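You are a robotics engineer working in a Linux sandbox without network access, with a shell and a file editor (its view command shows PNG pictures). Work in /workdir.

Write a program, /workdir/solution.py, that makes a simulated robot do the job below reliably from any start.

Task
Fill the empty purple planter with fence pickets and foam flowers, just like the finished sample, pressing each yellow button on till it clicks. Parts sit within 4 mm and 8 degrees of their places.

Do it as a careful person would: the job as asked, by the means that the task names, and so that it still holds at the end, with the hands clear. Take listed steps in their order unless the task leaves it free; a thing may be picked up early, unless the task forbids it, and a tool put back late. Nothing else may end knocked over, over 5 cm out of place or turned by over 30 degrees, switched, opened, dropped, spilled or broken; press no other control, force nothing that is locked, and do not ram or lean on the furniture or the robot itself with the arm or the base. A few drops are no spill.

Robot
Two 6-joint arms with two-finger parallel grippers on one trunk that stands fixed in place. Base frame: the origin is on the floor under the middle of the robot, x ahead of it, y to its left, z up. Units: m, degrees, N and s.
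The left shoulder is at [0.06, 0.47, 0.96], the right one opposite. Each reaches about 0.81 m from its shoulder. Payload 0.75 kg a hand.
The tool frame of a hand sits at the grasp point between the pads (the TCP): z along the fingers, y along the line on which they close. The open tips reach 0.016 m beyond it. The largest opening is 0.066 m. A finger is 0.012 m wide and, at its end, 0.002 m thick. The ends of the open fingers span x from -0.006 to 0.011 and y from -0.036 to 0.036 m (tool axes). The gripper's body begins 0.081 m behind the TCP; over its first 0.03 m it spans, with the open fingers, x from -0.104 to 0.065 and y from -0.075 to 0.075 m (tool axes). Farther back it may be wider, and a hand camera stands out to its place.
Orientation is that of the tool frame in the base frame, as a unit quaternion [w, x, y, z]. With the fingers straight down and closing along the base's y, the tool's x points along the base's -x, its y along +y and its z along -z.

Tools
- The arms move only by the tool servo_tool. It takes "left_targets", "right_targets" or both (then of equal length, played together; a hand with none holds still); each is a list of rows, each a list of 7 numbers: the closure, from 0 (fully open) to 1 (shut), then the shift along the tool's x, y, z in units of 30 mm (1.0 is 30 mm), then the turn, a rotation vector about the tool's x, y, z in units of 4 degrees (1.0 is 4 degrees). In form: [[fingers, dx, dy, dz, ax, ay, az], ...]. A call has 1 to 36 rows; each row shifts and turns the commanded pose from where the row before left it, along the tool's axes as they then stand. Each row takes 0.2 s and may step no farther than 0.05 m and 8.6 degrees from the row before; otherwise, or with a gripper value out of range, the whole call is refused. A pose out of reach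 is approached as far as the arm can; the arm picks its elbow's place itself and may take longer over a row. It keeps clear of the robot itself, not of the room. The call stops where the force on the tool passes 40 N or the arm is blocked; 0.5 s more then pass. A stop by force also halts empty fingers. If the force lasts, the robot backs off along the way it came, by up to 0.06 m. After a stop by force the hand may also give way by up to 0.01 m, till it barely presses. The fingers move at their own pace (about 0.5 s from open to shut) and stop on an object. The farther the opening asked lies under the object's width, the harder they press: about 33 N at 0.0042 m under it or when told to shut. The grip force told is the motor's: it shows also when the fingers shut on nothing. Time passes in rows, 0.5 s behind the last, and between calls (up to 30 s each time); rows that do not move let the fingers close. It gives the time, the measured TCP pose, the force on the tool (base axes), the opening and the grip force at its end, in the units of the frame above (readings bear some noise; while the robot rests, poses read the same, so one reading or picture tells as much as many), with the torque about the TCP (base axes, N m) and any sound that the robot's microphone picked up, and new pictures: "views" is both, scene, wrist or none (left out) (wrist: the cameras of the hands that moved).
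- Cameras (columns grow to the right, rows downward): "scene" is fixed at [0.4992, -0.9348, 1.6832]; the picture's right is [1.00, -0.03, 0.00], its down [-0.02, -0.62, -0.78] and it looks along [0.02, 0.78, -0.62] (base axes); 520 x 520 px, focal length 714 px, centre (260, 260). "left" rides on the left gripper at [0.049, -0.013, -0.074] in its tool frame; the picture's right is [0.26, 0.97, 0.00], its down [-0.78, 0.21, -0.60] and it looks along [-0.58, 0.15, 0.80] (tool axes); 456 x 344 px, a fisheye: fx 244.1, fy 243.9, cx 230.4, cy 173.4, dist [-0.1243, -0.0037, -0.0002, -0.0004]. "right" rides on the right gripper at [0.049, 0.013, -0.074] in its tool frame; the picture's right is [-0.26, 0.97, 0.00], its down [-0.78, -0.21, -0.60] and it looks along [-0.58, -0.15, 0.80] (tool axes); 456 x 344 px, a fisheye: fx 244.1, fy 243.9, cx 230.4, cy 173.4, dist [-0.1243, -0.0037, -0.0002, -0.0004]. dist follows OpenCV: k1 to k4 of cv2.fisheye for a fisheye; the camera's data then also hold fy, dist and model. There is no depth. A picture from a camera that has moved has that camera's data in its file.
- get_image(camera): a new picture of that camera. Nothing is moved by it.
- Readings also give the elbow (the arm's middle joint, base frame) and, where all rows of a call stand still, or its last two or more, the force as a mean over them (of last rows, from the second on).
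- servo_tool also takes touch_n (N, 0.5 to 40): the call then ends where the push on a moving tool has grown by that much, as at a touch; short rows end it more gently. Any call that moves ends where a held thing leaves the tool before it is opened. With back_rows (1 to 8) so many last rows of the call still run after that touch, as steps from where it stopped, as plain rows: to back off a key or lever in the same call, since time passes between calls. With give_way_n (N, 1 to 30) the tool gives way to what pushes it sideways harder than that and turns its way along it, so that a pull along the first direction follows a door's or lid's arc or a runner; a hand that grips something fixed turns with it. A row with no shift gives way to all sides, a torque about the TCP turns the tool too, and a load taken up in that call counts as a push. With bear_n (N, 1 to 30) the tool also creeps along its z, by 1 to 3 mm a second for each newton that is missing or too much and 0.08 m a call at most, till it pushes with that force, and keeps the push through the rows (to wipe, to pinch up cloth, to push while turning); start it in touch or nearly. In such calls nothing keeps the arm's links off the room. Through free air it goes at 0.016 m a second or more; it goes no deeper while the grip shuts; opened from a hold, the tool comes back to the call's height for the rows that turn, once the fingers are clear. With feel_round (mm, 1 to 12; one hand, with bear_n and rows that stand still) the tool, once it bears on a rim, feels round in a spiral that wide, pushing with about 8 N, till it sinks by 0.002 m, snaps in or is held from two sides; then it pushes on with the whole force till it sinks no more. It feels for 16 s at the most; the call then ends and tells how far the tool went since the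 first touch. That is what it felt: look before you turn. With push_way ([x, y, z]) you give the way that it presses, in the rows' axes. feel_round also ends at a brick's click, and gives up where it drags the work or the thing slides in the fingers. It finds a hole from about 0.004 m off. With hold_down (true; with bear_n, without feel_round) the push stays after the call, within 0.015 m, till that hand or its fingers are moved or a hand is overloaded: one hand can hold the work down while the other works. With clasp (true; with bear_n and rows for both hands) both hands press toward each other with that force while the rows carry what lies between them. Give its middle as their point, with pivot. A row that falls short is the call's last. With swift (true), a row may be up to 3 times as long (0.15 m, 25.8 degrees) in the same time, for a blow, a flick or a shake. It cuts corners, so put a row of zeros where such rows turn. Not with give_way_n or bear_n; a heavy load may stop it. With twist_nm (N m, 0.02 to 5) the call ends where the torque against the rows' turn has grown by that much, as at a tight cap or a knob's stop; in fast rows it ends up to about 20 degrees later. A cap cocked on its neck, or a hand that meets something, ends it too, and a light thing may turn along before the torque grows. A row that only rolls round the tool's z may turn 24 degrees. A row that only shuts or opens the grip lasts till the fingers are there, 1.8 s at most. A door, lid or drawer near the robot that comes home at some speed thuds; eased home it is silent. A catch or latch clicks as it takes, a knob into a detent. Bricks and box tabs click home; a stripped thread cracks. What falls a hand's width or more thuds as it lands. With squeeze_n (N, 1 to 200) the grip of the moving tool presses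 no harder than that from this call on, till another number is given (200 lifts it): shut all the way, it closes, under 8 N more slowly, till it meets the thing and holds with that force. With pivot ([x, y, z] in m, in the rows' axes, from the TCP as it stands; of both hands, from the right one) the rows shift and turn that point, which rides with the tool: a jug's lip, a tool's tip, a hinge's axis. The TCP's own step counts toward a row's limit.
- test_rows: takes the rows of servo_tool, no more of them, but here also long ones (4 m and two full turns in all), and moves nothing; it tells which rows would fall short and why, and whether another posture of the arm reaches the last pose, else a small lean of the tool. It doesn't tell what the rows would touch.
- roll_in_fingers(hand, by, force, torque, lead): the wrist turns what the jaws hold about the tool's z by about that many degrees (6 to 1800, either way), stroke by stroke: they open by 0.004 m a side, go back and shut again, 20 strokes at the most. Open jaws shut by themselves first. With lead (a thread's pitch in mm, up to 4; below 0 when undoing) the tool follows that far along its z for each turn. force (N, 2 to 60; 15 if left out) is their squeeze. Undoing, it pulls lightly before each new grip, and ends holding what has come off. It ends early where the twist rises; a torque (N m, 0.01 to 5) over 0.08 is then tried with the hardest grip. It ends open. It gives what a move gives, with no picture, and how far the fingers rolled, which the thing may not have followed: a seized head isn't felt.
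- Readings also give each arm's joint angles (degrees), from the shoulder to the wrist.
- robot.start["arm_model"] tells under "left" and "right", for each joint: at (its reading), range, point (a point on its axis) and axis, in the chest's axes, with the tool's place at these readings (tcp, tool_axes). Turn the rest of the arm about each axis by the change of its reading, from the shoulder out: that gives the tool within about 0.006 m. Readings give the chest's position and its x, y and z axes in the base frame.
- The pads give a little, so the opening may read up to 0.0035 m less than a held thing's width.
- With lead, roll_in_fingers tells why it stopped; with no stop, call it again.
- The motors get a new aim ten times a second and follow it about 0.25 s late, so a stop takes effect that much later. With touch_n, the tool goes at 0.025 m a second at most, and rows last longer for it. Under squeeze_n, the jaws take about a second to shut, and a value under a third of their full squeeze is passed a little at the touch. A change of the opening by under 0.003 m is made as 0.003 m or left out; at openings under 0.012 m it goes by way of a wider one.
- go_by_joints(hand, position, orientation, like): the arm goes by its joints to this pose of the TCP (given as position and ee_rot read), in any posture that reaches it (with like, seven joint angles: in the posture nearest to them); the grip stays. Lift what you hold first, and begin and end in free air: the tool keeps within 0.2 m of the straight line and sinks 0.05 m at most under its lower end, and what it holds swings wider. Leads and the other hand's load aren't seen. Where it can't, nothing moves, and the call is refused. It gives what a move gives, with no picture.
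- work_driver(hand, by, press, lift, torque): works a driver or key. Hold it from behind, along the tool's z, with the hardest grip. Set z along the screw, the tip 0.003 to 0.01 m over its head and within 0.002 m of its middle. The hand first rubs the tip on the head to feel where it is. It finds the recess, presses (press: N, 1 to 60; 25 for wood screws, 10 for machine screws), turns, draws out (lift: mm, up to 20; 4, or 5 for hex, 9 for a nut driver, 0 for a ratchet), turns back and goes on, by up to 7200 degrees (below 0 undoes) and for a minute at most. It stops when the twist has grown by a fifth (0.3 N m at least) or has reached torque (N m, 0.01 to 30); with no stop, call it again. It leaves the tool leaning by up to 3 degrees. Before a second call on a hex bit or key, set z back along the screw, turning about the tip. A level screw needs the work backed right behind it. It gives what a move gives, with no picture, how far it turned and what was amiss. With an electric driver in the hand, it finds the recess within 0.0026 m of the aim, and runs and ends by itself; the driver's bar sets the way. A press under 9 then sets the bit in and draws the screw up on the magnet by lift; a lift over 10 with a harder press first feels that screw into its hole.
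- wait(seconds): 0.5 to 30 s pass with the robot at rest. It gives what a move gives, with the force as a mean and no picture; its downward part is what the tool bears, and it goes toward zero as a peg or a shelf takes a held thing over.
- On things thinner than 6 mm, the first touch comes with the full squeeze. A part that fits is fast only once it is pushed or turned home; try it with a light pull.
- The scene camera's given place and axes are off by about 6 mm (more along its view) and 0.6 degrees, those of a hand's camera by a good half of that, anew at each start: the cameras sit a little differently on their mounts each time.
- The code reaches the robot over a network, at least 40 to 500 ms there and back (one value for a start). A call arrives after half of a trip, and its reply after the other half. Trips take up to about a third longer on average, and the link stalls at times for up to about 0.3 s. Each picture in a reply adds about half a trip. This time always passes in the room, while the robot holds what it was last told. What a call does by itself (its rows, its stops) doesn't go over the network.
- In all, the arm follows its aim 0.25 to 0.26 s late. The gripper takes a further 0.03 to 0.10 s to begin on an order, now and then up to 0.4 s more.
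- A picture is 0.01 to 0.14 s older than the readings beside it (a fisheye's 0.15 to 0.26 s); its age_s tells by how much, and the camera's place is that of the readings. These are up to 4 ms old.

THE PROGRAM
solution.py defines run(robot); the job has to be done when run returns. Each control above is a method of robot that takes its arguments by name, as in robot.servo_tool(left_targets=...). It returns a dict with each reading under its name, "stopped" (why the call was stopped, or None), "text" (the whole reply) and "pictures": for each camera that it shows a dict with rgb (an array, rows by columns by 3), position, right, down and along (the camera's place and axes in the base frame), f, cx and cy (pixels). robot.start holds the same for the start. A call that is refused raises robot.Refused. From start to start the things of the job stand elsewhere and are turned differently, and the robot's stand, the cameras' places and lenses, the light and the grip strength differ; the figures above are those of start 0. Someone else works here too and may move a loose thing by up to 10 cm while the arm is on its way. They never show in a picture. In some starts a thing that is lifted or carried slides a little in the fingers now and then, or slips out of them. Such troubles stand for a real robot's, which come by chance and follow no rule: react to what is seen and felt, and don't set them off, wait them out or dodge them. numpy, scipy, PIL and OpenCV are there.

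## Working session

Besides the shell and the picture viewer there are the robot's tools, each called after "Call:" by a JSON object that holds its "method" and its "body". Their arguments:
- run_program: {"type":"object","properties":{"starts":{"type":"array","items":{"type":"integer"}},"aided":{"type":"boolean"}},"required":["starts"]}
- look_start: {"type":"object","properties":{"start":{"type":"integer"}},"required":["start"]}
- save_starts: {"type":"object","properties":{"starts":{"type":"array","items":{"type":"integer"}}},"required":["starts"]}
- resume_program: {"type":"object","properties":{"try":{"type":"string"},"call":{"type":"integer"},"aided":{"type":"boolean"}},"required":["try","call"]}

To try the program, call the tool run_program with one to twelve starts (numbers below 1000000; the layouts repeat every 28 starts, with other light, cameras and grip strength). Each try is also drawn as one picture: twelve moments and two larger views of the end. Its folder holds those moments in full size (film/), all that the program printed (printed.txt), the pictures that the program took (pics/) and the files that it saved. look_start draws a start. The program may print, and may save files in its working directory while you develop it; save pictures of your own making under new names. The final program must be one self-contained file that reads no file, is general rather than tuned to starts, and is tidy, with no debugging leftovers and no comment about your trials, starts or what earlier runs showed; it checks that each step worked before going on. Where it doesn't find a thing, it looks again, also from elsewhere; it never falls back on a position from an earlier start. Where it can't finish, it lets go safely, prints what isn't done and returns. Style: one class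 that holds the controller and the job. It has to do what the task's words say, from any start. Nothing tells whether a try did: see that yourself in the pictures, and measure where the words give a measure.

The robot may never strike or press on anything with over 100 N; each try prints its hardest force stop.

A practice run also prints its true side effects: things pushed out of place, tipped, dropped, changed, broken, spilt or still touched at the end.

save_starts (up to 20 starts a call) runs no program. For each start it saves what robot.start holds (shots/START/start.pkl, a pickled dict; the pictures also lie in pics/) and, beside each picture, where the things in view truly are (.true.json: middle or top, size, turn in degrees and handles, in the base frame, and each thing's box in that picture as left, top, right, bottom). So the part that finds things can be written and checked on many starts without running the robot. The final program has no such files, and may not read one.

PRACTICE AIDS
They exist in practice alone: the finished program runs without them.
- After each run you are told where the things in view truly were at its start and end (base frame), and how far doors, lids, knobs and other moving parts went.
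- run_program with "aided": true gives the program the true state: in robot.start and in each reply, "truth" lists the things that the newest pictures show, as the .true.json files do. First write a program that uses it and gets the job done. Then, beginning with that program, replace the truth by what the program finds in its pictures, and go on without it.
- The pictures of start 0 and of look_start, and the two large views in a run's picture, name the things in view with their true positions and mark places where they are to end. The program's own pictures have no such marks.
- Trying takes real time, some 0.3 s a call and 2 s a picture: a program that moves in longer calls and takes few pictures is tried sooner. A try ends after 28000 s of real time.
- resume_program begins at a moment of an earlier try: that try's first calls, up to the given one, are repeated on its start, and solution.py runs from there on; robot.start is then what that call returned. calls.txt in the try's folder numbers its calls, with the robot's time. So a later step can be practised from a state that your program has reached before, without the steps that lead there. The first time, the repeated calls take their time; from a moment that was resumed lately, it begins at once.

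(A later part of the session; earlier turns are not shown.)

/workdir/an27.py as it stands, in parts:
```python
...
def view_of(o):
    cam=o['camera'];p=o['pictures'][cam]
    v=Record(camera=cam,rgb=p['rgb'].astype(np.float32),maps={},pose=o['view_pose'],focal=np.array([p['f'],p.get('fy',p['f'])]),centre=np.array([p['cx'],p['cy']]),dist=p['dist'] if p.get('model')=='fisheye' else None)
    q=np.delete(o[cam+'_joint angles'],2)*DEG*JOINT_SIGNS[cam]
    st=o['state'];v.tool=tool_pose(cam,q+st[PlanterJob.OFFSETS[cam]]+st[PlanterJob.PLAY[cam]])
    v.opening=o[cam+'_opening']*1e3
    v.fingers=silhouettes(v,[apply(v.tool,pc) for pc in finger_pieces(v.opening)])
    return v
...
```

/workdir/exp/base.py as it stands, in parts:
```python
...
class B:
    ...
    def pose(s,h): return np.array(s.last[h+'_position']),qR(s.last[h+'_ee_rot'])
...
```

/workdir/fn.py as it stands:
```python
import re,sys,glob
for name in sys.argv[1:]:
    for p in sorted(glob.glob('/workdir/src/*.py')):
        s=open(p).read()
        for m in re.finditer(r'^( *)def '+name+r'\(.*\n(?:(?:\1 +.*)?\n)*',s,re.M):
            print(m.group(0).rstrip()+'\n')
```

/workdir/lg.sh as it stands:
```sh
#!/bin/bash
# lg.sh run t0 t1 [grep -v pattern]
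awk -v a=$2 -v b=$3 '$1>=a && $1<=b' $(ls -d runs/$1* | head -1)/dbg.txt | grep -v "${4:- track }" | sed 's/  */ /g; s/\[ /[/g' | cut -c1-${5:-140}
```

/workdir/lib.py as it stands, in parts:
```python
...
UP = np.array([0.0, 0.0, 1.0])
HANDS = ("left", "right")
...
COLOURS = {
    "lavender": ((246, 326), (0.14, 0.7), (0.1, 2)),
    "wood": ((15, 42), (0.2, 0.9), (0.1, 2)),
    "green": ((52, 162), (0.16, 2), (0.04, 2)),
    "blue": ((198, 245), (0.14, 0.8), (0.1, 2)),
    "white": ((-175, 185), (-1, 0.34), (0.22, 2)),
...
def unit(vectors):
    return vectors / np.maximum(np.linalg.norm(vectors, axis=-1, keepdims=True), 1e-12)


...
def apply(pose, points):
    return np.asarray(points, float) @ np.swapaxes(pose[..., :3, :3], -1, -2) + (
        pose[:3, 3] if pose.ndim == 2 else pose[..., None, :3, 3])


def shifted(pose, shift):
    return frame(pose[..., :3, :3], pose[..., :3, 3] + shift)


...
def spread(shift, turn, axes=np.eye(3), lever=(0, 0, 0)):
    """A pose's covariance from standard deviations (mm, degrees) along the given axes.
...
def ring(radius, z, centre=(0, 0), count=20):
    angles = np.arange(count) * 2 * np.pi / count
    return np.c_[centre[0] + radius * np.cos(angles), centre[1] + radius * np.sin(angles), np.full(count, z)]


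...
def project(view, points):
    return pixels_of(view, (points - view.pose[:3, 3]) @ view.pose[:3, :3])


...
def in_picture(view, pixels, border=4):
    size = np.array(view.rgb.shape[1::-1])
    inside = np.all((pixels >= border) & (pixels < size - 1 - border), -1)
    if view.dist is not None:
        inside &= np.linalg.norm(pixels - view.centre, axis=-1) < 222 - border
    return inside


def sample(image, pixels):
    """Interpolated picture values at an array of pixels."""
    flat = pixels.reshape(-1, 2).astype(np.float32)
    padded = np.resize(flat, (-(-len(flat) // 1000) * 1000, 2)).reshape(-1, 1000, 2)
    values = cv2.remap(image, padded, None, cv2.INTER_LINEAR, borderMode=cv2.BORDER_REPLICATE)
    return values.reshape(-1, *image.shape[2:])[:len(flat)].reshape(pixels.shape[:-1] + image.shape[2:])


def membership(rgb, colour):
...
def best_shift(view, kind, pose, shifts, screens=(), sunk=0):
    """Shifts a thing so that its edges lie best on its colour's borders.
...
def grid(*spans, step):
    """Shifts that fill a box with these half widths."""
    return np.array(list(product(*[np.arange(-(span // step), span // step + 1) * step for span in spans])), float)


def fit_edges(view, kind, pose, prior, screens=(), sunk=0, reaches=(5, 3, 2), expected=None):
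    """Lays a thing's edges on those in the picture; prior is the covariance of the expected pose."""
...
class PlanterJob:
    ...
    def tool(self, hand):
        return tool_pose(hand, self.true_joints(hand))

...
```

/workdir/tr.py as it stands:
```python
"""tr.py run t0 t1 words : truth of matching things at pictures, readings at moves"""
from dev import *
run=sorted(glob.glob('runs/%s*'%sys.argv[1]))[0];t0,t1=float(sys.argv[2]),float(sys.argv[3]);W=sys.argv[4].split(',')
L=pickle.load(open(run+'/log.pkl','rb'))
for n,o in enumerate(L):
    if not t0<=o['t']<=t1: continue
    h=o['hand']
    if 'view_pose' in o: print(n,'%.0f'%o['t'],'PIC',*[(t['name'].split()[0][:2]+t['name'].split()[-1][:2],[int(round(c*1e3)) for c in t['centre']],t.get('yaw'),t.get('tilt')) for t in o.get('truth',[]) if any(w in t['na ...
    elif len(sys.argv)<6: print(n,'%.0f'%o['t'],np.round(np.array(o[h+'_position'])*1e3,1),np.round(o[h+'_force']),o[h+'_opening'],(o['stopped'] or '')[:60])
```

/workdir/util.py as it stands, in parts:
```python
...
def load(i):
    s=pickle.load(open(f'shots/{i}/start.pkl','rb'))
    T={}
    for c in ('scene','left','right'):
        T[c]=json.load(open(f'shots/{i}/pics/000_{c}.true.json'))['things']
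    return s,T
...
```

```bash
cd /workdir && ./lg.sh 041_start269 852 1070 "spin\|track\|search\|propped\|table\|button [0-9.]*/\|fingers" | cut -c1-150 | head -70
```

```text
852 locate 697 orange blossom *0.84/102/0.0 0.88/104/0.0 [-1.4 4.04 -0.01 -2.7 -0.43 0.04]
852 PLAN bbu+0:R42/17=15 bbu-55:R36/17=14
864 locate 701 button *0.93/15/0.3 0.93/15/0.3 [2.68 -0.2 0.05 -0.01 0. 1.99]
867 locate 703 button *0.83/42/1.0 0.88/42/1.0 [-2.76 3.22 1.37 -0.14 0.07 -7.74]
870 locate 706 button 0.33/42/0.0 0.29/41/0.0 [-0.74 4.42 -0.2 0.01 -0.01 -1.07]
872 at grasp 0.72
874 opening 14.7
875 locate 711 button held 0.07/28/0.0 0.00/29/0.0 0.07/28/0.0 [-0.05 0.12 -0.28 0. 0. 0. ]
882 locate 713 button held *0.48/27/0.8 0.46/28/0.7 0.43/28/0.6 [0.09 0.09 0.26 -0. 0. 0. ]
888 locate 717 button held 0.19/27/0.4 *0.38/29/0.0 0.32/28/0.0 [-0.5 0.42 -0.73 -0.01 -0. -0. ]
888 locate 717 orange blossom *0.90/100/0.0 0.90/100/0.0 [0.41 0.6 -0.15 0.39 -0.02 -0. ]
888 pin 0.69 26 [-0.58 -1.28 -0.1 ] [-6.09 2.2 -0.27]
891 locate 719 button held 0.24/29/0.0 0.32/28/0.0 0.32/28/0.0 [-0. 0. -0.11 -0. 0. -0. ]
894 locate 724 button held 0.18/28/0.0 0.33/27/0.0 0.33/27/0.0 [0. -0. 0.12 0. 0. -0. ]
894 attempt 0 1.14
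896 probe [-0.12 0.16 3.03] off 0.30 step 2.0 force 0.0 [8.2 10.5 3.8]
896 probe [-0.14 0.27 0.2 ] off 0.30 step 2.0 force 0.0 [11.7 16.7 6.1]
897 probe [0.25 0.9 0.05] off 0.93 step 2.0 force 1.1 [15. 21.5 7.4]
898 probe [0.17 0.86 0.09] off 0.86 step 2.0 force 2.4 [13.7 21. 6.4]
898 contact [0.17 0.86 0.09]
900 locate 730 button held 0.34/29/0.0 *0.36/28/0.0 0.36/28/0.0 [-0.02 0.02 -0. -0. 0. 0. ]
900 SETBACK the button doesn't go on
900 NOTE set free [439.66 -30.69 783.28] 48.0 5.99
908 LOST button
928 locate 745 button *0.93/15/0.0 0.93/15/0.0 [-0.51 1.23 -0.13 0.01 -0.02 -5.63]
928 locate 745 button *0.87/15/0.0 0.87/15/0.0 [-0.7 -0.05 -0.04 0.02 0. -1.09]
928 locate 745 button *1.00/16/0.0 1.00/16/0.0 [0.44 -0.69 -0.06 -0.02 -0.03 0.22]
928 locate 745 button *0.73/15/0.0 0.73/15/0.0 [-0.61 -0.13 -0.1 -0.01 -0.01 -2.56]
928 locate 745 button *0.60/15/0.0 0.60/15/0.0 [0.06 -0.2 -0.08 -0. 0.01 -4.22]
928 locate 745 button *1.00/7/0.7 0.00/0/0.0 [0.45 -6.62 0.09 0.01 0.02 -2.06]
928 locate 745 button 0.00/0/0.0 0.00/0/0.0 [0. 0. 0. 0. 0. 0.]
928 locate 745 button *0.88/8/0.0 1.00/6/0.0 [-0.29 -6.49 0.02 0.01 0.02 -2.26]
928 locate 745 button 0.00/0/0.0 0.00/0/0.0 [0. 0. 0. 0. 0. 0.]
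928 locate 745 button 0.00/0/0.0 0.00/0/0.0 [0. 0. 0. 0. 0. 0.]
928 locate 745 button 0.00/0/0.0 0.00/0/0.0 [0. 0. 0. 0. 0. 0.]
928 locate 745 button 0.00/15/0.0 0.00/15/0.0 [0. 0. 0. 0. 0. 0.]
928 locate 745 button 0.00/20/0.0 0.00/20/0.0 [0. 0. 0. 0. 0. 0.]
928 locate 745 button 0.00/15/0.0 0.00/15/0.0 [0. 0. 0. 0. 0. 0.]
928 locate 745 button 0.00/7/0.0 0.00/7/0.0 [0. 0. 0. 0. 0. 0.]
928 locate 745 button 0.00/0/0.0 0.00/0/0.0 [0. 0. 0. 0. 0. 0.]
928 locate 745 button 0.00/0/0.0 0.00/0/0.0 [0. 0. 0. 0. 0. 0.]
928 locate 745 button 0.11/18/0.0 0.22/18/0.0 [1.26 -0.53 0.24 0.32 0.48 -0.62]
928 locate 745 button 0.33/9/0.0 0.00/10/0.0 [2.36 -1.64 -1.19 0.36 0.68 -0.03]
928 locate 745 button 0.21/14/0.0 0.21/14/0.0 [0.7 0.25 0.3 -0.09 0.14 -0.12]
928 locate 745 button *1.00/14/1.0 1.00/14/1.0 [-0.78 2. -0.25 0.51 -0.06 -0.3 ]
928 locate 745 button *1.00/14/1.0 1.00/14/1.0 [-0.36 -0.42 0.02 0.23 -0.16 -0.02]
928 locate 745 button *0.87/15/0.5 0.87/15/0.5 [0.57 -0.96 -0.04 0.72 -0.87 -0.25]
928 locate 745 button *0.79/14/0.5 0.79/14/0.5 [0.04 0.4 -0.3 -0.42 0.19 0.28]
928 locate 745 button 0.73/15/0.7 *0.80/15/1.0 [0.23 -0.56 -0.37 -0.43 0.37 0.29]
928 locate 745 button 0.38/21/0.5 0.35/20/0.8 [-0.12 1.84 0.01 -0.1 -0.05 0.07]
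928 locate 745 button 0.00/0/0.0 0.00/0/0.0 [0. 0. 0. 0. 0. 0.]
928 locate 745 button 0.00/0/0.0 0.00/0/0.0 [0. 0. 0. 0. 0. 0.]
928 locate 745 button 0.00/13/0.0 0.00/13/0.0 [0. 0. 0. 0. 0. 0.]
928 locate 745 button 0.00/14/0.0 0.00/14/0.0 [0. 0. 0. 0. 0. 0.]
928 locate 745 button *0.47/19/0.5 0.53/19/0.5 [-0.3 1.93 0.16 0.54 -0.12 0.18]
928 locate 745 button 0.00/0/0.0 0.00/0/0.0 [0. 0. 0. 0. 0. 0.]
928 locate 745 button 0.00/0/0.0 0.00/0/0.0 [0. 0. 0. 0. 0. 0.]
928 locate 745 button 0.00/7/0.0 0.00/7/0.0 [0. 0. 0. 0. 0. 0.]
928 locate 745 button 0.00/9/0.0 0.00/9/0.0 [0. 0. 0. 0. 0. 0.]
928 locate 745 button *1.00/15/1.0 1.00/15/1.0 [0.11 2.4 -0.39 0.04 -0.12 0.74]
928 locate 745 button *0.86/14/0.7 0.86/14/0.7 [-0.7 -0.63 -0.21 0.09 -0.14 -0.4 ]
928 locate 745 button *0.93/15/0.8 0.93/15/0.8 [0.4 -1.02 0.49 0.08 1.05 0.46]
928 locate 745 button *0.86/14/1.0 0.86/14/1.0 [-0.78 -0.58 0.2 0.09 1.24 -0.2 ]
928 locate 745 button *0.50/14/0.5 0.50/14/0.5 [-0.03 0.1 -0.02 -0.1 -0.3 -0.47]
928 FOUND button [448.68 -29.85 765.6 ] 0.04 None 39.57
957 NOTE attitude 0 [0.8 0.67 0.8 ]
957 PLAN bbu+0:L31/17=12 bbu-55:R36/17=14
973 locate 757 button *0.81/16/0.0 0.81/16/0.0 [0.53 -0.57 0.03 0. 0.01 1.04]
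976 locate 759 button *0.67/39/0.0 0.67/39/0.0 [-2.74 -0.76 1.47 -0.12 -0.11 0.34]
980 locate 763 button *0.70/43/0.0 0.67/43/0.0 [-1.2 0.06 0.28 -0.12 -0.08 -2.15]
```

```bash
cd /workdir && python3 show.py 041_start269 860 1070 i=703,706,711,713,719,759,763 c=4 o=0 s=2 crop=130,90,300,260; python3 tr.py 041_start269 864 892 button | grep PIC | cut -c1-200
```

```text
7
703 867 PIC ('flbu', [613, -255, 766], 127.0, 0) ('flbu', [471, 132, 844], 25.0, 0) ('flbu', [328, -233, 766], 31.0, 0)
706 870 PIC ('flbu', [613, -255, 766], 127.0, 0) ('flbu', [471, 132, 844], 25.0, 0) ('flbu', [328, -233, 766], 31.0, 0)
711 875 PIC ('flbu', [613, -255, 766], 127.0, 0) ('flbu', [471, 132, 844], 25.0, 0) ('flbu', [328, -236, 793], 44.0, 1)
713 882 PIC ('flbu', [613, -255, 766], 127.0, 0) ('flbu', [471, 132, 844], 25.0, 0) ('flbu', [494, 84, 923], 162.0, 1)
715 885 PIC ('flbu', [613, -255, 766], 127.0, 0) ('flbu', [471, 132, 844], 25.0, 0) ('flbu', [426, 8, 990], 160.0, 26)
717 888 PIC ('flbu', [613, -255, 766], 127.0, 0) ('flbu', [471, 132, 844], 25.0, 0) ('flbu', [498, 87, 918], 162.0, 1)
719 891 PIC ('flbu', [613, -255, 766], 127.0, 0) ('flbu', [471, 132, 844], 25.0, 0) ('flbu', [493, 89, 907], 162.0, 1)
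```

View /workdir/v/a.png

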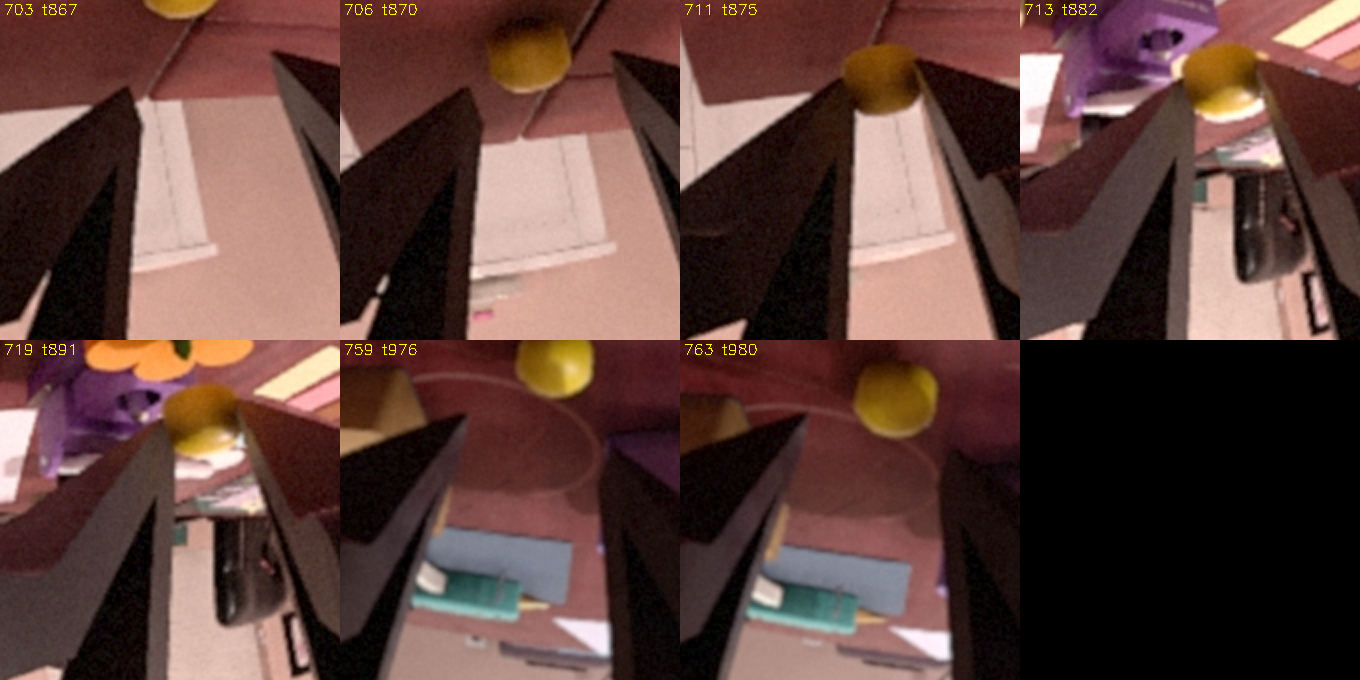

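```bash
cd /workdir && sed -n '/^def membership/,/^def sightings(/p' src/00_head.py | head -230
```

```text
def membership(rgb, colour):
    hsv = cv2.cvtColor(rgb.reshape(-1, 1, 3).astype(np.float32) / 255, cv2.COLOR_RGB2HSV).reshape(rgb.shape)
    hues, saturations, values = COLOURS[colour]
    middle = np.mean(hues)
    hue = (hsv[..., 0] - middle + 180) % 360 - 180 + middle
    score = 1
    for value, (low, high), soft in ((hue, hues, 8), (hsv[..., 1], saturations, 0.08), (hsv[..., 2], values, 0.08)):
        if high - low < 360:
            score = score * np.clip(0.5 + np.minimum(value - low, high - value) / soft, 0, 1)
    return score.astype(np.float32)


def likeness(rgb, colour):
    """How well colours (0 to 255) belong to a class, from 0 to 1."""
    score = membership(rgb, colour)
    if colour in ("red", "orange", "pink"):  # in bright light their red is cut off
        lost = rgb * (0.25, 0, 0) * np.clip((rgb[..., :1] - 225) / 25, 0, 1)
        return np.maximum(score, membership(rgb + lost, colour))
    return score * (1 - membership(rgb, "lavender")) if colour == "white" else score


def colour_map(view, colour):
    if colour not in view.maps:
        view.maps[colour] = likeness(cv2.GaussianBlur(view.rgb, (0, 0), 0.6), colour)
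    return view.maps[colour]


def walk(view, corners, spacing):
    """Points about evenly spaced in the picture along a closed outline, with their directions."""
    steps = np.roll(corners, -1, 0) - corners
    pixels = project(view, corners)
    lengths = np.minimum(np.linalg.norm(np.roll(pixels, -1, 0) - pixels, axis=1), 500) + 1e-6
    ends = np.cumsum(lengths)
    count = max(int(ends[-1] / spacing), 6)
    marks = (np.arange(count) + 0.5) * ends[-1] / count
    side = np.searchsorted(ends, marks)
    share = 1 - (ends[side] - marks) / lengths[side]
    return corners[side] + share[:, None] * steps[side], unit(steps[side])


def silhouettes(view, pieces):
    """The outlines of convex pieces as the camera sees them, clockwise in the picture."""
    outlines = []
    for corners in pieces:
        rays = unit(corners - view.pose[:3, 3])
        ahead = unit(rays.mean(0))
        right = unit(np.cross(ahead, (0.31, 0.83, 0.47)))
        flat = rays @ np.c_[right, np.cross(ahead, right)] / np.maximum(rays @ ahead, 0.05)[:, None]
        outlines.append(corners[cv2.convexHull(flat.astype(np.float32), returnPoints=False)[:, 0]])
    return outlines


def covered(view, outline, points, margin):
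    """Which points are seen within a convex outline that is widened by an angle."""
    rays = outline - view.pose[:3, 3]
    inward = unit(np.cross(rays, np.roll(rays, -1, 0)))
    return np.all(unit(points - view.pose[:3, 3]) @ inward.T > -margin, 1)


def finger_pieces(opening):
    corners = np.vstack([FINGER_TIP, FINGER_FAR, FINGER_NEAR, FINGER_ROOT]) + (0, opening / 2, 0)
    return [corners, corners * (1, -1, 1)]


def finger_edges(opening):
    """Points and directions along those edges of the fingers that the hand's camera sees sharply."""
    points, directions = [], []
    for side in (-1, 1):
        near_tip, far_tip, far, near = finger_pieces(opening)[0][:4] * (1, side, 1)
        for start, end, count in ((near_tip, far_tip, 6), (far_tip, far, 12), (near, near_tip, 10)):
            points.append(start + np.linspace(0.15, 0.85, count)[:, None] * (end - start))
            directions.append(np.tile(-side * unit(end - start), (count, 1)))
    return np.vstack(points), np.vstack(directions)


def facing(view, pose, points, directions):
    """How squarely the edges of a stick face toward its foot (1) or its head (-1) in the picture."""
    pixels, normals = edge_normals(view, points, directions)
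    return np.sum(unit(project(view, points - pose[:3, 2]) - pixels) * normals, 1)


def is_plain(view, foot, higher):
    """Whether a picket's colour runs down to the pixel of its foot without a step, at which it would truly end."""
    line = foot + np.outer(np.arange(2.5, np.clip(np.linalg.norm(higher - foot), 8, 26)), unit(higher - foot))
    colours = sum(sample(view.rgb, line + (side, 0)) for side in (-1, 0, 1)) / 3
    steps = (colours[4:] + colours[3:-1] - colours[1:-3] - colours[:-4]) / 2
    return np.linalg.norm(steps - 0.6 * steps.mean(1, keepdims=True), axis=1).max() < 17


def edge_points(view, kind, pose, sunk=0, spacing=3.0):
    """Points and directions along a thing's edges; its own colour lies to their right.

    A stick may be sunk into a rack by some millimetres, a blossom between the fingers that squash it."""
    if kind == "fingers":
        points, directions = finger_edges(view.opening)
        return apply(pose, points), directions @ pose[:3, :3].T
    pieces = [piece[piece[:, 2] == 0] if kind in RACKS else piece for piece in pieces_of(kind, sunk)]
    outlines = [] if kind in BLOSSOMS else silhouettes(view, [apply(pose, piece) for piece in pieces])
    scale = (1 - sunk / BLOSSOM_WIDTH * (kind in BLOSSOMS), 1, 1)
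    found = [walk(view, apply(pose, marking * scale), spacing) for marking in markings_of(kind)]
    for outline in outlines:
        points, directions = walk(view, outline, spacing / 3)
        free = np.arange(len(points)) % 3 == 0
        if kind in STICKS and not sunk:  # the short edges across it tell much
            free |= abs(facing(view, pose, points, directions)) > 0.7
        for other in outlines:
            if other is not outline:
                free &= ~covered(view, other, points, 0.003)
        if sunk:  # the rim of a hole is no edge of the stick in it
            free &= apply(invert(pose), points)[:, 2] > sunk + 0.5
        if kind in RACKS:  # the two edges of a narrow side face can't be told apart
            pixels, normals = edge_normals(view, points, directions)
            side = np.sum((project(view, points - RACKS[kind].size[2] * UP) - pixels) * normals, 1)
            free &= (side < 0.5) | (side > 8)
        found.append((points[free], directions[free]))
    return [np.vstack(column) for column in zip(*found)]


def edge_normals(view, points, directions):
    """The pixels of edge points and the outward normals there."""
    pixels = project(view, points)
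    along = unit(project(view, points + 0.1 * directions) - pixels)
    return pixels, along[:, ::-1] * (1, -1)


def find_edges(view, pixels, normals, kind, reach, faded):
    """The offsets along the normals at which the colour ends, and whether such an edge was seen.

    At the faded points a stick may look grey, as it mirrors what it stands on, and a rack white with glare."""
    offsets = np.arange(-reach - 3, reach + 3.01, 0.5)
    line = pixels[:, None] + offsets[:, None] * normals[:, None]
    across = normals[:, None, ::-1] * (0.8, -0.8)
    profile = sum(sample(view.rgb, line + side * across) for side in (-1, 0, 1)) / 3
    slope = np.linalg.norm(gaussian_filter1d(profile, 1.4, axis=1, order=1, mode="nearest"), axis=2)
    gain = np.clip(175 / (profile.max((1, 2), keepdims=True) + 1), 1, 2 if kind in PARTS else 1)  # for shadows
    own, brightness = likeness(profile * gain, colour_of(kind)), profile.sum(2) + 1
    if faded.any():
        own = np.maximum(own, faded[:, None] * likeness(profile, "glare" if kind in RACKS else "dull"))
    inside, outside = np.maximum(own[:, :-12], own[:, 3:-9]), np.minimum(own[:, 12:], own[:, 9:-3])
    if kind in RACKS or kind in BLOSSOMS:  # a top ends at its darker side faces as well
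        outside = outside * np.minimum(brightness[:, 10:-2] / brightness[:, 2:-10], 1) ** 4
    before, here, after = slope[:, 5:-7], slope[:, 6:-6], slope[:, 7:-5]
    score = np.sqrt(here) * inside * (1 - 0.7 * outside) * (here >= before) * (here >= after) * (here > 2.5)
    best = np.argmax(score * np.exp(-0.5 * (offsets[6:-6] / (1.2 * reach)) ** 2), 1)
    before, here, after, score = (value[np.arange(len(best)), best] for value in (before, here, after, score))
    fine = 0.25 * (before - after) / np.minimum(before - 2 * here + after, -1e-6)
    return offsets[6:-6][best] + np.clip(fine, -0.25, 0.25), score > 0.7


def colour_of(kind):
    return "dark" if kind == "fingers" else RACKS[kind].colour if kind in RACKS else PARTS[kind][1]


def hidden(view, points, screens):
    """Which points lie behind one of the screens, which are the outlines of other things."""
    found = np.zeros(len(points), bool)
    distances = np.linalg.norm(points - view.pose[:3, 3], axis=1)
    for outline in screens:
        behind = distances > np.linalg.norm(outline - view.pose[:3, 3], axis=1).min()
        behind &= points[:, 2] < outline[:, 2].max() - 0.5
        if behind.any():
            found |= behind & covered(view, outline, points, 2 / view.focal[0])
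    return found


def best_shift(view, kind, pose, shifts, screens=(), sunk=0):
    """Shifts a thing so that its edges lie best on its colour's borders.

    The score is the mean contrast there; the weight grows with the length of the edges in view."""
    points, directions = edge_points(view, kind, pose, sunk, spacing=4.0)
    every = 1 + len(points) // 150
    points, directions = points[::every], directions[::every]
    if not len(points):
        return Record(pose=pose, score=0.0, weight=0)
    _, normals = edge_normals(view, points, directions)
    pixels = project(view, points + shifts[:, None])
    image, reach = colour_map(view, colour_of(kind)), 2.0 if view.camera in HANDS else 1.4
    contrast = sample(image, pixels - reach * normals) - sample(image, pixels + reach * normals)
    counted = in_picture(view, pixels) & ~hidden(view, points, screens)
    scores = np.sum(contrast * counted, 1) / (0.8 * counted.sum(1) + 0.2 * len(points))
    best = np.argmax(scores - 1e-3 * np.linalg.norm(shifts, axis=1))
    return Record(pose=shifted(pose, shifts[best]), score=scores[best], weight=every * counted[best].sum())


@lru_cache(50)
def grid(*spans, step):
    """Shifts that fill a box with these half widths."""
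    return np.array(list(product(*[np.arange(-(span // step), span // step + 1) * step for span in spans])), float)


def fit_edges(view, kind, pose, prior, screens=(), sunk=0, reaches=(5, 3, 2), expected=None):
    """Lays a thing's edges on those in the picture; prior is the covariance of the expected pose."""
    expected = pose if expected is None else expected
    stiffness = np.linalg.inv(prior)
    result = Record(pose=pose, information=np.zeros((6, 6)), count=0, share=0.0, foot=0.0)
    for reach in reaches:
        points, directions = edge_points(view, kind, pose, sunk, 1.5 if kind == "pin" else 3.0)
        pixels, normals = edge_normals(view, points, directions)
        free = in_picture(view, pixels) & ~hidden(view, points, screens)
        free &= np.maximum(*sample(view.rgb, pixels + 3 * normals * [[[1]], [[-1]]]).max(2)) > 32  # not in the dark
        if free.sum() < 6:
            break
        local, pixels, normals = apply(invert(pose), points[free]), pixels[free], normals[free]
        foot = (local[:, 2] < 0.1) & (facing(view, pose, points[free], directions[free]) > 0.7)
        faded = local[:, 2] < sunk + FADING.get(kind, -np.inf)
        faded |= (kind in STICKS) & (apply(invert(view.tool), points[free])[:, 2] < 0)  # in the hand's shadow
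        offsets, seen = find_edges(view, pixels, normals, kind, reach, faded)
        targets = pixels + offsets[:, None] * normals
        for scale in (reach, reach * 0.6, reach * 0.45):
            points = apply(pose, local)
            pixels = project(view, points)
            errors = np.sum((targets - pixels) * normals, 1)
            slopes = np.sum((project(view, points + 0.01 * np.eye(3)[:, None]) - pixels) * normals, 2).T / 0.01
            jacobian = np.c_[slopes, np.cross(points - pose[:3, 3], slopes)]
            weights = seen / (1 + (errors / scale) ** 2) ** 2 / 0.7 ** 2
            # Blur makes a thin part look thicker or thinner all round, which tells nothing of its distance.
            common = (kind in STICKS) * weights @ jacobian / (weights.sum() + 1 / BLUR ** 2)
            weighted = (jacobian - common).T * weights
            information = weighted @ jacobian
            step = np.linalg.solve(information + stiffness, weighted @ errors - stiffness @ twist_between(expected, pose))
            pose = nudged(pose, step)
        matched = seen & (abs(errors) < 1.0)
        result = Record(pose=pose, information=information, count=len(local), share=matched.mean(),
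                        foot=matched[foot].sum() / max(foot.sum(), 3))
        result.dbg = (targets, seen, matched, errors)  #DBG
        if result.foot and kind in PICKETS:
            result.foot *= is_plain(view, pixels[foot].mean(0), project(view, apply(pose, 45 * UP)))
    return result
```

```bash
cd /workdir && cat an27.py | head -30; cat b1.py | head -50
```

```text
"""slide estimate by top end at every 'contact' picture"""
from dev import *
import re
def view_of(o):
    cam=o['camera'];p=o['pictures'][cam]
    v=Record(camera=cam,rgb=p['rgb'].astype(np.float32),maps={},pose=o['view_pose'],focal=np.array([p['f'],p.get('fy',p['f'])]),centre=np.array([p['cx'],p['cy']]),dist=p['dist'] if p.get('model')=='fisheye' else None)
    q=np.delete(o[cam+'_joint angles'],2)*DEG*JOINT_SIGNS[cam]
    st=o['state'];v.tool=tool_pose(cam,q+st[PlanterJob.OFFSETS[cam]]+st[PlanterJob.PLAY[cam]])
    v.opening=o[cam+'_opening']*1e3
    v.fingers=silhouettes(v,[apply(v.tool,pc) for pc in finger_pieces(v.opening)])
    return v
def events(run):
    L=pickle.load(open(run+'/log.pkl','rb'));lines=open(run+'/dbg.txt').read().split('\n')
    plan='';fz=[]
    for n,l in enumerate(lines):
        w=l.split()
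        if len(w)<3: continue
        if w[1]=='PLAN': plan=w[2]
        if w[1]=='attempt': fz=[]
        if w[1]=='probe': fz.append(float(l.split('[')[-1].strip(']').split()[-1]))
        if w[1]=='still':
            k=int(lines[n-1].split()[2]) if 'locate' in lines[n-1] else None
            deep=[];m=n+2
            while 'probe' in lines[m]:
                deep.append(float(lines[m].split('[')[-1].strip(']').split()[-1]));m+=1
            yield L,k,plan,w[0],w[2:],list(fz),deep,' '.join(lines[n-1].split()[3:5])
if __name__=='__main__':
  for run in sorted(sum([glob.glob('runs/%s*'%a) for a in sys.argv[1:]],[])):
    if not os.path.exists(run+'/log.pkl'): continue
    out=[]
"""replays in-hand tracking of sticks on logged runs; compares with truth"""
from dev import *
from an27 import view_of
from multiprocessing import Pool
class J(PlanterJob):
    def __init__(s): s.log=[{}];s.arms={h:Record() for h in HANDS};s.out=[]
    def say(s,*w): s.out.append(w)
    def place_camera(s,v): pass
    def tool(s,h): return s.v.tool
    def screens(s,v,*a,**k): return v.fingers
def holds(run):
    lines=open(run+'/dbg.txt').read().split('\n');cur=[];plan=''
    for n,l in enumerate(lines):
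        w=l.split()
        if len(w)<3: continue
        if w[1]=='PLAN': nplan=w[2].split('=')[0]
        if w[1]=='opening':
            if cur: yield plan,cur
            cur=[];plan=nplan
        if w[1]=='locate' and 'held' in w and ('picket' in w or 'stem' in w) and 'still' not in lines[n+1]:
            cur.append((int(w[2]),w[3]+' '+w[4]))
    if cur: yield plan,cur
def one(run):
    L=pickle.load(open(run+'/log.pkl','rb'));res=[]
    for plan,ev in holds(run):
        j=J();part=None;rows=[]
        for k,kind in ev[:CAP]:
            o=L[k];v=view_of(o);hand=v.camera;j.v=v
            if part is None:
                pose=min([p for kd,p,s in o['parts'] if kd==kind],key=lambda p:np.linalg.norm(apply(p,60*UP)-v.tool[:3,3]))
                part=Record(kind=kind,carrier=hand,pose=invert(v.tool)@pose,sunk=0)
                j.arms[hand]=Record(held=part,sighted=False,grasp=Record(pad=np.array([PAD_X,0,12. if plan.split('>')[0].endswith('/4') and 'stem' in kind else 9.])))
            r=j.locate(v,part);pose=j.pose_of(part);c=apply(pose,PARTS[kind][0]/2*UP)
            tr=[t for t in o['truth'] if kind.split()[1] in t['name']]
            if not tr: continue
            t=min(tr,key=lambda t:np.linalg.norm(np.array(t['centre'])*1e3-c))
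            f=j.log[-1]['fits'][-1]
            rows.append((k,np.linalg.norm(np.array(t['centre'])*1e3-c),np.arccos(min(pose[2,2],1))/DEG-t.get('tilt',0),f.share,f.foot,r or 0,*part.pose[:3,3]))
        if rows: res.append((run[5:],plan,ev[0][1],np.array(rows)))
    return res
CAP=7
if __name__=='__main__':
    runs=[r for r in sorted(sum([glob.glob('runs/%s*'%a) for a in sys.argv[1:]],[])) if os.path.exists(r+'/log.pkl')]
    with Pool(2) as p: res=sum(p.map(one,runs,1),[])
    pickle.dump(res,open('b1.pkl','wb'))
    for name in ('short picket','tall picket','stem'):
        for w in ('/4','/20','/8'):
            sel=[r for r in res if name in r[2] and r[1].split('>')[0].endswith(w)]
            if not sel: continue
            a=np.vstack([r[3] for r in sel]);jump=np.concatenate([np.linalg.norm(np.diff(r[3][:,6:],axis=0),axis=1) for r in sel])
```

```bash
cd /workdir && cat > y1.py <<'EOF'
"""button fits on logged close views: share with alternative colour rules"""
import dev
from dev import *
from an27 import view_of
def collect(runs):
    out=[]
    for run in runs:
        L=pickle.load(open(run+'/log.pkl','rb'))
        for l in open(run+'/dbg.txt'):
            w=l.split()
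            if len(w)>4 and w[1]=='locate' and w[3]=='button':
                o=L[int(w[2])]
                if o.get('camera') not in HANDS: continue
                v=view_of(o)
                tr=[np.array(t['centre'])*1e3 for t in o['truth'] if 'button' in t['name']]
                ps=[p for k,p,s in o['parts'] if k=='button']
                p=min(ps,key=lambda p:np.linalg.norm(p[:3,3]-v.tool[:3,3]))
                if np.linalg.norm(p[:3,3]-v.tool[:3,3])>60 or not tr: continue
                t=min(tr,key=lambda t:np.linalg.norm(t-p[:3,3]))
                if np.linalg.norm(t-apply(p,6*UP))>7: continue
                v.rgb=o['pictures'][o['camera']]['rgb']
                out.append((run[5:],int(w[2]),'held' in w,v,p,t))
    return out
if __name__=='__main__':
    D=collect([r for r in sorted(sum([glob.glob('runs/%s*'%a) for a in sys.argv[1:]],[]))])
    pickle.dump(D,open('y1.pkl','wb'));print(len(D))
EOF
PYTHONPATH=.:$PYTHONPATH python3 y1.py 040 041; cat > y2.py <<'EOF'
import dev
from dev import *
D=pickle.load(open('y1.pkl','rb'))
for run,k,held,v,p,t in D:
    if run=='041_start269' and k in (706,711,713,719,763):
        pts=apply(p,np.array([(0,0,z) for z in (1,4,8,11)],float))+0
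        px=project(v,pts);c=sample(cv2.GaussianBlur(v.rgb.astype(np.float32),(0,0),1.5),px)
        print(k,[tuple(np.round(x*(1,100,100)).astype(int).tolist()) for x in cv2.cvtColor(c.reshape(-1,1,3).astype(np.float32)/255,cv2.COLOR_RGB2HSV)[:,0]])
H=[]
for run,k,held,v,p,t in D:
    if not held: continue
    c0=project(v,apply(p,6*UP));r=np.linalg.norm(project(v,apply(p,6*UP)+4.5*v.pose[:3,1])-c0)
    px=c0+ring(r*.8,0,count=8)[:,:2];c=sample(cv2.GaussianBlur(v.rgb.astype(np.float32),(0,0),1),px)
    H.append(cv2.cvtColor(c.reshape(-1,1,3).astype(np.float32)/255,cv2.COLOR_RGB2HSV)[:,0])
H=np.vstack(H)
for lo,hi in ((0,.2),(.2,.3),(.3,.4),(.4,.5),(.5,.7),(.7,1.1)):
    s=H[(H[:,2]>=lo)&(H[:,2]<hi)];print(lo,len(s),'hue',np.percentile(s[:,0],[1,5,25,50,95]).round(),'sat',np.percentile(s[:,1],[1,5,50]).round(2))
EOF
PYTHONPATH=.:$PYTHONPATH python3 y2.py
```

```text
594
706 [(25, 98, 27), (30, 95, 41), (31, 90, 46), (31, 78, 53)]
713 [(31, 96, 56), (32, 96, 51), (37, 85, 60), (39, 75, 88)]
719 [(29, 96, 53), (29, 96, 47), (35, 85, 52), (38, 75, 81)]
763 [(30, 98, 31), (33, 96, 37), (36, 95, 42), (37, 89, 46)]
0 33 hue [23. 24. 27. 28. 32.] sat [0.95 0.95 0.98]
0.2 322 hue [26. 27. 31. 32. 38.] sat [0.89 0.92 0.96]
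0.3 780 hue [28. 30. 33. 35. 41.] sat [0.78 0.85 0.95]
0.4 751 hue [29. 31. 34. 37. 42.] sat [0.7  0.78 0.94]
0.5 675 hue [30. 34. 37. 41. 45.] sat [0.54 0.59 0.9 ]
0.7 591 hue [34. 38. 43. 44. 49.] sat [0.37 0.46 0.8 ]
```

```bash
cd /workdir && cat > y3.py <<'EOF'
from dev import *
from an27 import view_of
H={'orange':[],'wood':[]}
for run in sorted(glob.glob('runs/04[01]*')):
    L=pickle.load(open(run+'/log.pkl','rb'))
    for l in open(run+'/dbg.txt'):
        w=l.split()
        if len(w)>5 and w[1]=='locate' and w[3]=='orange' and '*' in l:
            o=L[int(w[2])]
            if o.get('camera') not in HANDS: continue
            v=view_of(o);f=[f for f in o['fits'] if f.count>40 and f.share>.8 and np.any([np.linalg.norm(f.pose[:3,3]-p[:3,3])<5 for k,p,s in o['parts'] if k=='orange blossom'])]
            if not f: continue
            px=project(v,apply(f[0].pose,ring(12,8,count=6)));px=px[in_picture(v,px)]
            c=sample(cv2.GaussianBlur(v.rgb,(0,0),1),px)
            if len(c): H['orange'].append(cv2.cvtColor(c.reshape(-1,1,3).astype(np.float32)/255,cv2.COLOR_RGB2HSV)[:,0])
    for o in L[20::10]:
        if 'racks' in o and o['camera'] in HANDS:
            v=view_of(o)
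            for k,p,_ in o['racks']:
                if k=='holder':
                    px=project(v,apply(p,np.vstack([grid(80,0,0,step=20),grid(80,0,0,step=20)+(0,-40,-10)])));px=px[in_picture(v,px)]
                    c=sample(cv2.GaussianBlur(v.rgb,(0,0),1),px)
                    if len(c): H['wood'].append(cv2.cvtColor(c.reshape(-1,1,3).astype(np.float32)/255,cv2.COLOR_RGB2HSV)[:,0])
for k,h in H.items():
    h=np.vstack(h);h=h[(h[:,0]>8)&(h[:,0]<60)]
    for lo,hi in ((.1,.3),(.3,.4),(.4,.5),(.5,.7),(.7,.9),(.9,1.1)):
        s=h[(h[:,2]>=lo)&(h[:,2]<hi)]
        if len(s): print(k,lo,len(s),'hue',np.percentile(s[:,0],[5,50,95]).round(),'sat',np.percentile(s[:,1],[5,50,95]).round(2))
EOF
PYTHONPATH=.:$PYTHONPATH python3 y3.py
```

```text
Traceback (most recent call last):
  File "/workdir/y3.py", line 22, in <module>
    c=sample(cv2.GaussianBlur(v.rgb,(0,0),1),px)
  File "/workdir/lib.py", line 441, in sample
    values = cv2.remap(image, padded, None, cv2.INTER_LINEAR, borderMode=cv2.BORDER_REPLICATE)
cv2.error: OpenCV(4.12.0) /io/opencv/modules/imgproc/src/imgwarp.cpp:1703: error: (-215:Assertion failed) !_map1.empty() in function 'remap'
```

```bash
cd /workdir && python3 fn.py sample; sed -i 's/^                    c=sample(cv2.GaussianBlur(v.rgb,(0,0),1),px)/                    c=sample(cv2.GaussianBlur(v.rgb,(0,0),1),px) if len(px) else []/; s/^            c=sample(cv2.GaussianBlur(v.rgb,(0,0),1),px)$/            c=sample(cv2.GaussianBlur(v.rgb,(0,0),1),px) if len(px) else []/' y3.py; PYTHONPATH=.:$PYTHONPATH python3 y3.py
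```

```text
def sample(image, pixels):
    """Interpolated picture values at an array of pixels."""
    flat = pixels.reshape(-1, 2).astype(np.float32)
    padded = np.resize(flat, (-(-len(flat) // 1000) * 1000, 2)).reshape(-1, 1000, 2)
    values = cv2.remap(image, padded, None, cv2.INTER_LINEAR, borderMode=cv2.BORDER_REPLICATE)
    return values.reshape(-1, *image.shape[2:])[:len(flat)].reshape(pixels.shape[:-1] + image.shape[2:])

orange 0.3 1 hue [16. 16. 16.] sat [0.96 0.96 0.96]
orange 0.4 16 hue [19. 21. 26.] sat [0.52 0.96 0.97]
orange 0.5 141 hue [23. 25. 29.] sat [0.85 0.92 0.96]
orange 0.7 272 hue [26. 27. 34.] sat [0.66 0.83 0.91]
orange 0.9 686 hue [27. 29. 36.] sat [0.65 0.76 0.84]
wood 0.1 698 hue [11. 17. 21.] sat [0.34 0.82 0.91]
wood 0.3 317 hue [17. 19. 29.] sat [0.56 0.68 0.78]
wood 0.4 351 hue [17. 23. 29.] sat [0.5  0.61 0.7 ]
wood 0.5 1283 hue [21. 26. 29.] sat [0.46 0.57 0.65]
wood 0.7 469 hue [22. 26. 28.] sat [0.42 0.54 0.62]
wood 0.9 14 hue [16. 26. 29.] sat [0.25 0.61 0.78]
```

```bash
cd /workdir && cat > y4.py <<'EOF'
import dev,lib
from dev import *
from multiprocessing import Pool
D=pickle.load(open('y1.pkl','rb'))
base=lib.likeness
def variant(sh):
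    def f(rgb,colour):
        s=base(rgb,colour)
        if colour=='yellow' and sh:
            lib.COLOURS['sh']=sh;s=np.maximum(s,lib.membership(rgb,'sh'))
        return s
    return f
def one(sh):
    lib.likeness=variant(sh);rng=np.random.default_rng(0);R=[]
    for run,k,held,v,p,t in D:
        v.maps={};v.rgb=v.rgb.astype(np.float32)
        ray=unit(t-v.pose[:3,3]);d=rng.normal(0,1.5,3);d-=ray*(d@ray)
        start=shifted(p,d);sh_=grid(5,5,5,step=1);sh_=sh_[abs(sh_@ray)<.5]
        prior=spread(2,.1);prior[:3,:3]=np.linalg.inv(np.linalg.inv(prior[:3,:3])+15*np.outer(ray,ray))
        s=best_shift(v,'button',start,sh_,v.fingers);f=fit_edges(v,'button',s.pose,prior,v.fingers,0,(4,3,2,2),start)
        e=apply(f.pose,6*UP)-t;e-=ray*(e@ray)
        R.append((held,f.share,np.linalg.norm(e)))
    return np.array(R)
V=[None,((26,68),(.88,2),(.15,.75)),((24,68),(.9,2),(.12,.75)),((27,68),(.8,2),(.12,.75)),((22,68),(.86,2),(.12,.6))]
with Pool(2) as P: res=P.map(one,V,1)
for sh,R in zip(V,res):
    print(sh)
    for h in (0,1):
        r=R[R[:,0]==h];print('   held',h,len(r),'share',np.percentile(r[:,1],[2,5,25,50]).round(2),'err',np.percentile(r[:,2],[50,75,95,99]).round(2))
EOF
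PYTHONPATH=.:$PYTHONPATH python3 y4.py
```

```text
None
   held 0 200 share [0.28 0.39 0.63 0.88] err [3.55 4.43 5.72 6.52]
   held 1 394 share [0.24 0.31 0.5  0.7 ] err [3.59 4.33 5.77 6.89]
((26, 68), (0.88, 2), (0.15, 0.75))
   held 0 200 share [0.44 0.49 0.77 0.9 ] err [3.55 4.45 5.72 6.52]
   held 1 394 share [0.38 0.44 0.71 0.85] err [3.66 4.31 5.67 6.76]
((24, 68), (0.9, 2), (0.12, 0.75))
   held 0 200 share [0.47 0.51 0.78 0.9 ] err [3.54 4.41 5.72 6.52]
   held 1 394 share [0.35 0.42 0.71 0.84] err [3.65 4.3  5.67 6.46]
((27, 68), (0.8, 2), (0.12, 0.75))
   held 0 200 share [0.44 0.47 0.77 0.91] err [3.56 4.42 5.72 6.52]
   held 1 394 share [0.39 0.48 0.73 0.86] err [3.61 4.31 5.66 6.76]
((22, 68), (0.86, 2), (0.12, 0.6))
   held 0 200 share [0.42 0.59 0.76 0.9 ] err [3.54 4.41 5.72 6.52]
   held 1 394 share [0.36 0.44 0.66 0.81] err [3.65 4.31 5.67 6.46]
```

```bash
cd /workdir && python3 - <<'EOF'
s=open('y4.py').read()
s=s.replace("R.append((held,f.share,np.linalg.norm(e)))","R.append((held,f.share,np.linalg.norm(e),*project(v,apply(f.pose,6*UP)),k,v.opening))")
s=s.replace("    for h in (0,1):","    a,b=R[:-1],R[1:];m=(a[:,0]==1)&(b[:,0]==1)&(abs(b[:,5]-a[:,5])<7)&(abs(a[:,6]-b[:,6])<.5);print('  jitter px',np.percentile(np.linalg.norm(a[m,3:5]-b[m,3:5],axis=1),[50,75,90,97]).round(2))\n    for h in (1,):")
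s=s.replace("V=[None,","V=[None,((26,68),(.82,2),(.12,.75)),((25,68),(.84,2),(.12,.75)),")
open('y4.py','w').write(s)
EOF
PYTHONPATH=.:$PYTHONPATH python3 y4.py
```

```text
None
  jitter px [0.6  1.11 2.   3.34]
   held 1 394 share [0.24 0.31 0.5  0.7 ] err [3.59 4.33 5.77 6.89]
((26, 68), (0.82, 2), (0.12, 0.75))
  jitter px [0.45 0.82 1.46 2.24]
   held 1 394 share [0.39 0.49 0.74 0.86] err [3.63 4.33 5.67 6.77]
((25, 68), (0.84, 2), (0.12, 0.75))
  jitter px [0.46 0.84 1.39 2.23]
   held 1 394 share [0.39 0.48 0.72 0.86] err [3.63 4.32 5.65 6.77]
((26, 68), (0.88, 2), (0.15, 0.75))
  jitter px [0.49 0.87 1.42 2.21]
   held 1 394 share [0.38 0.44 0.71 0.85] err [3.66 4.31 5.67 6.76]
((24, 68), (0.9, 2), (0.12, 0.75))
  jitter px [0.51 0.91 1.54 2.41]
   held 1 394 share [0.35 0.42 0.71 0.84] err [3.65 4.3  5.67 6.46]
((27, 68), (0.8, 2), (0.12, 0.75))
  jitter px [0.45 0.84 1.39 2.26]
   held 1 394 share [0.39 0.48 0.73 0.86] err [3.61 4.31 5.66 6.76]
((22, 68), (0.86, 2), (0.12, 0.6))
  jitter px [0.55 0.99 1.73 2.36]
   held 1 394 share [0.36 0.44 0.66 0.81] err [3.65 4.31 5.67 6.46]
```

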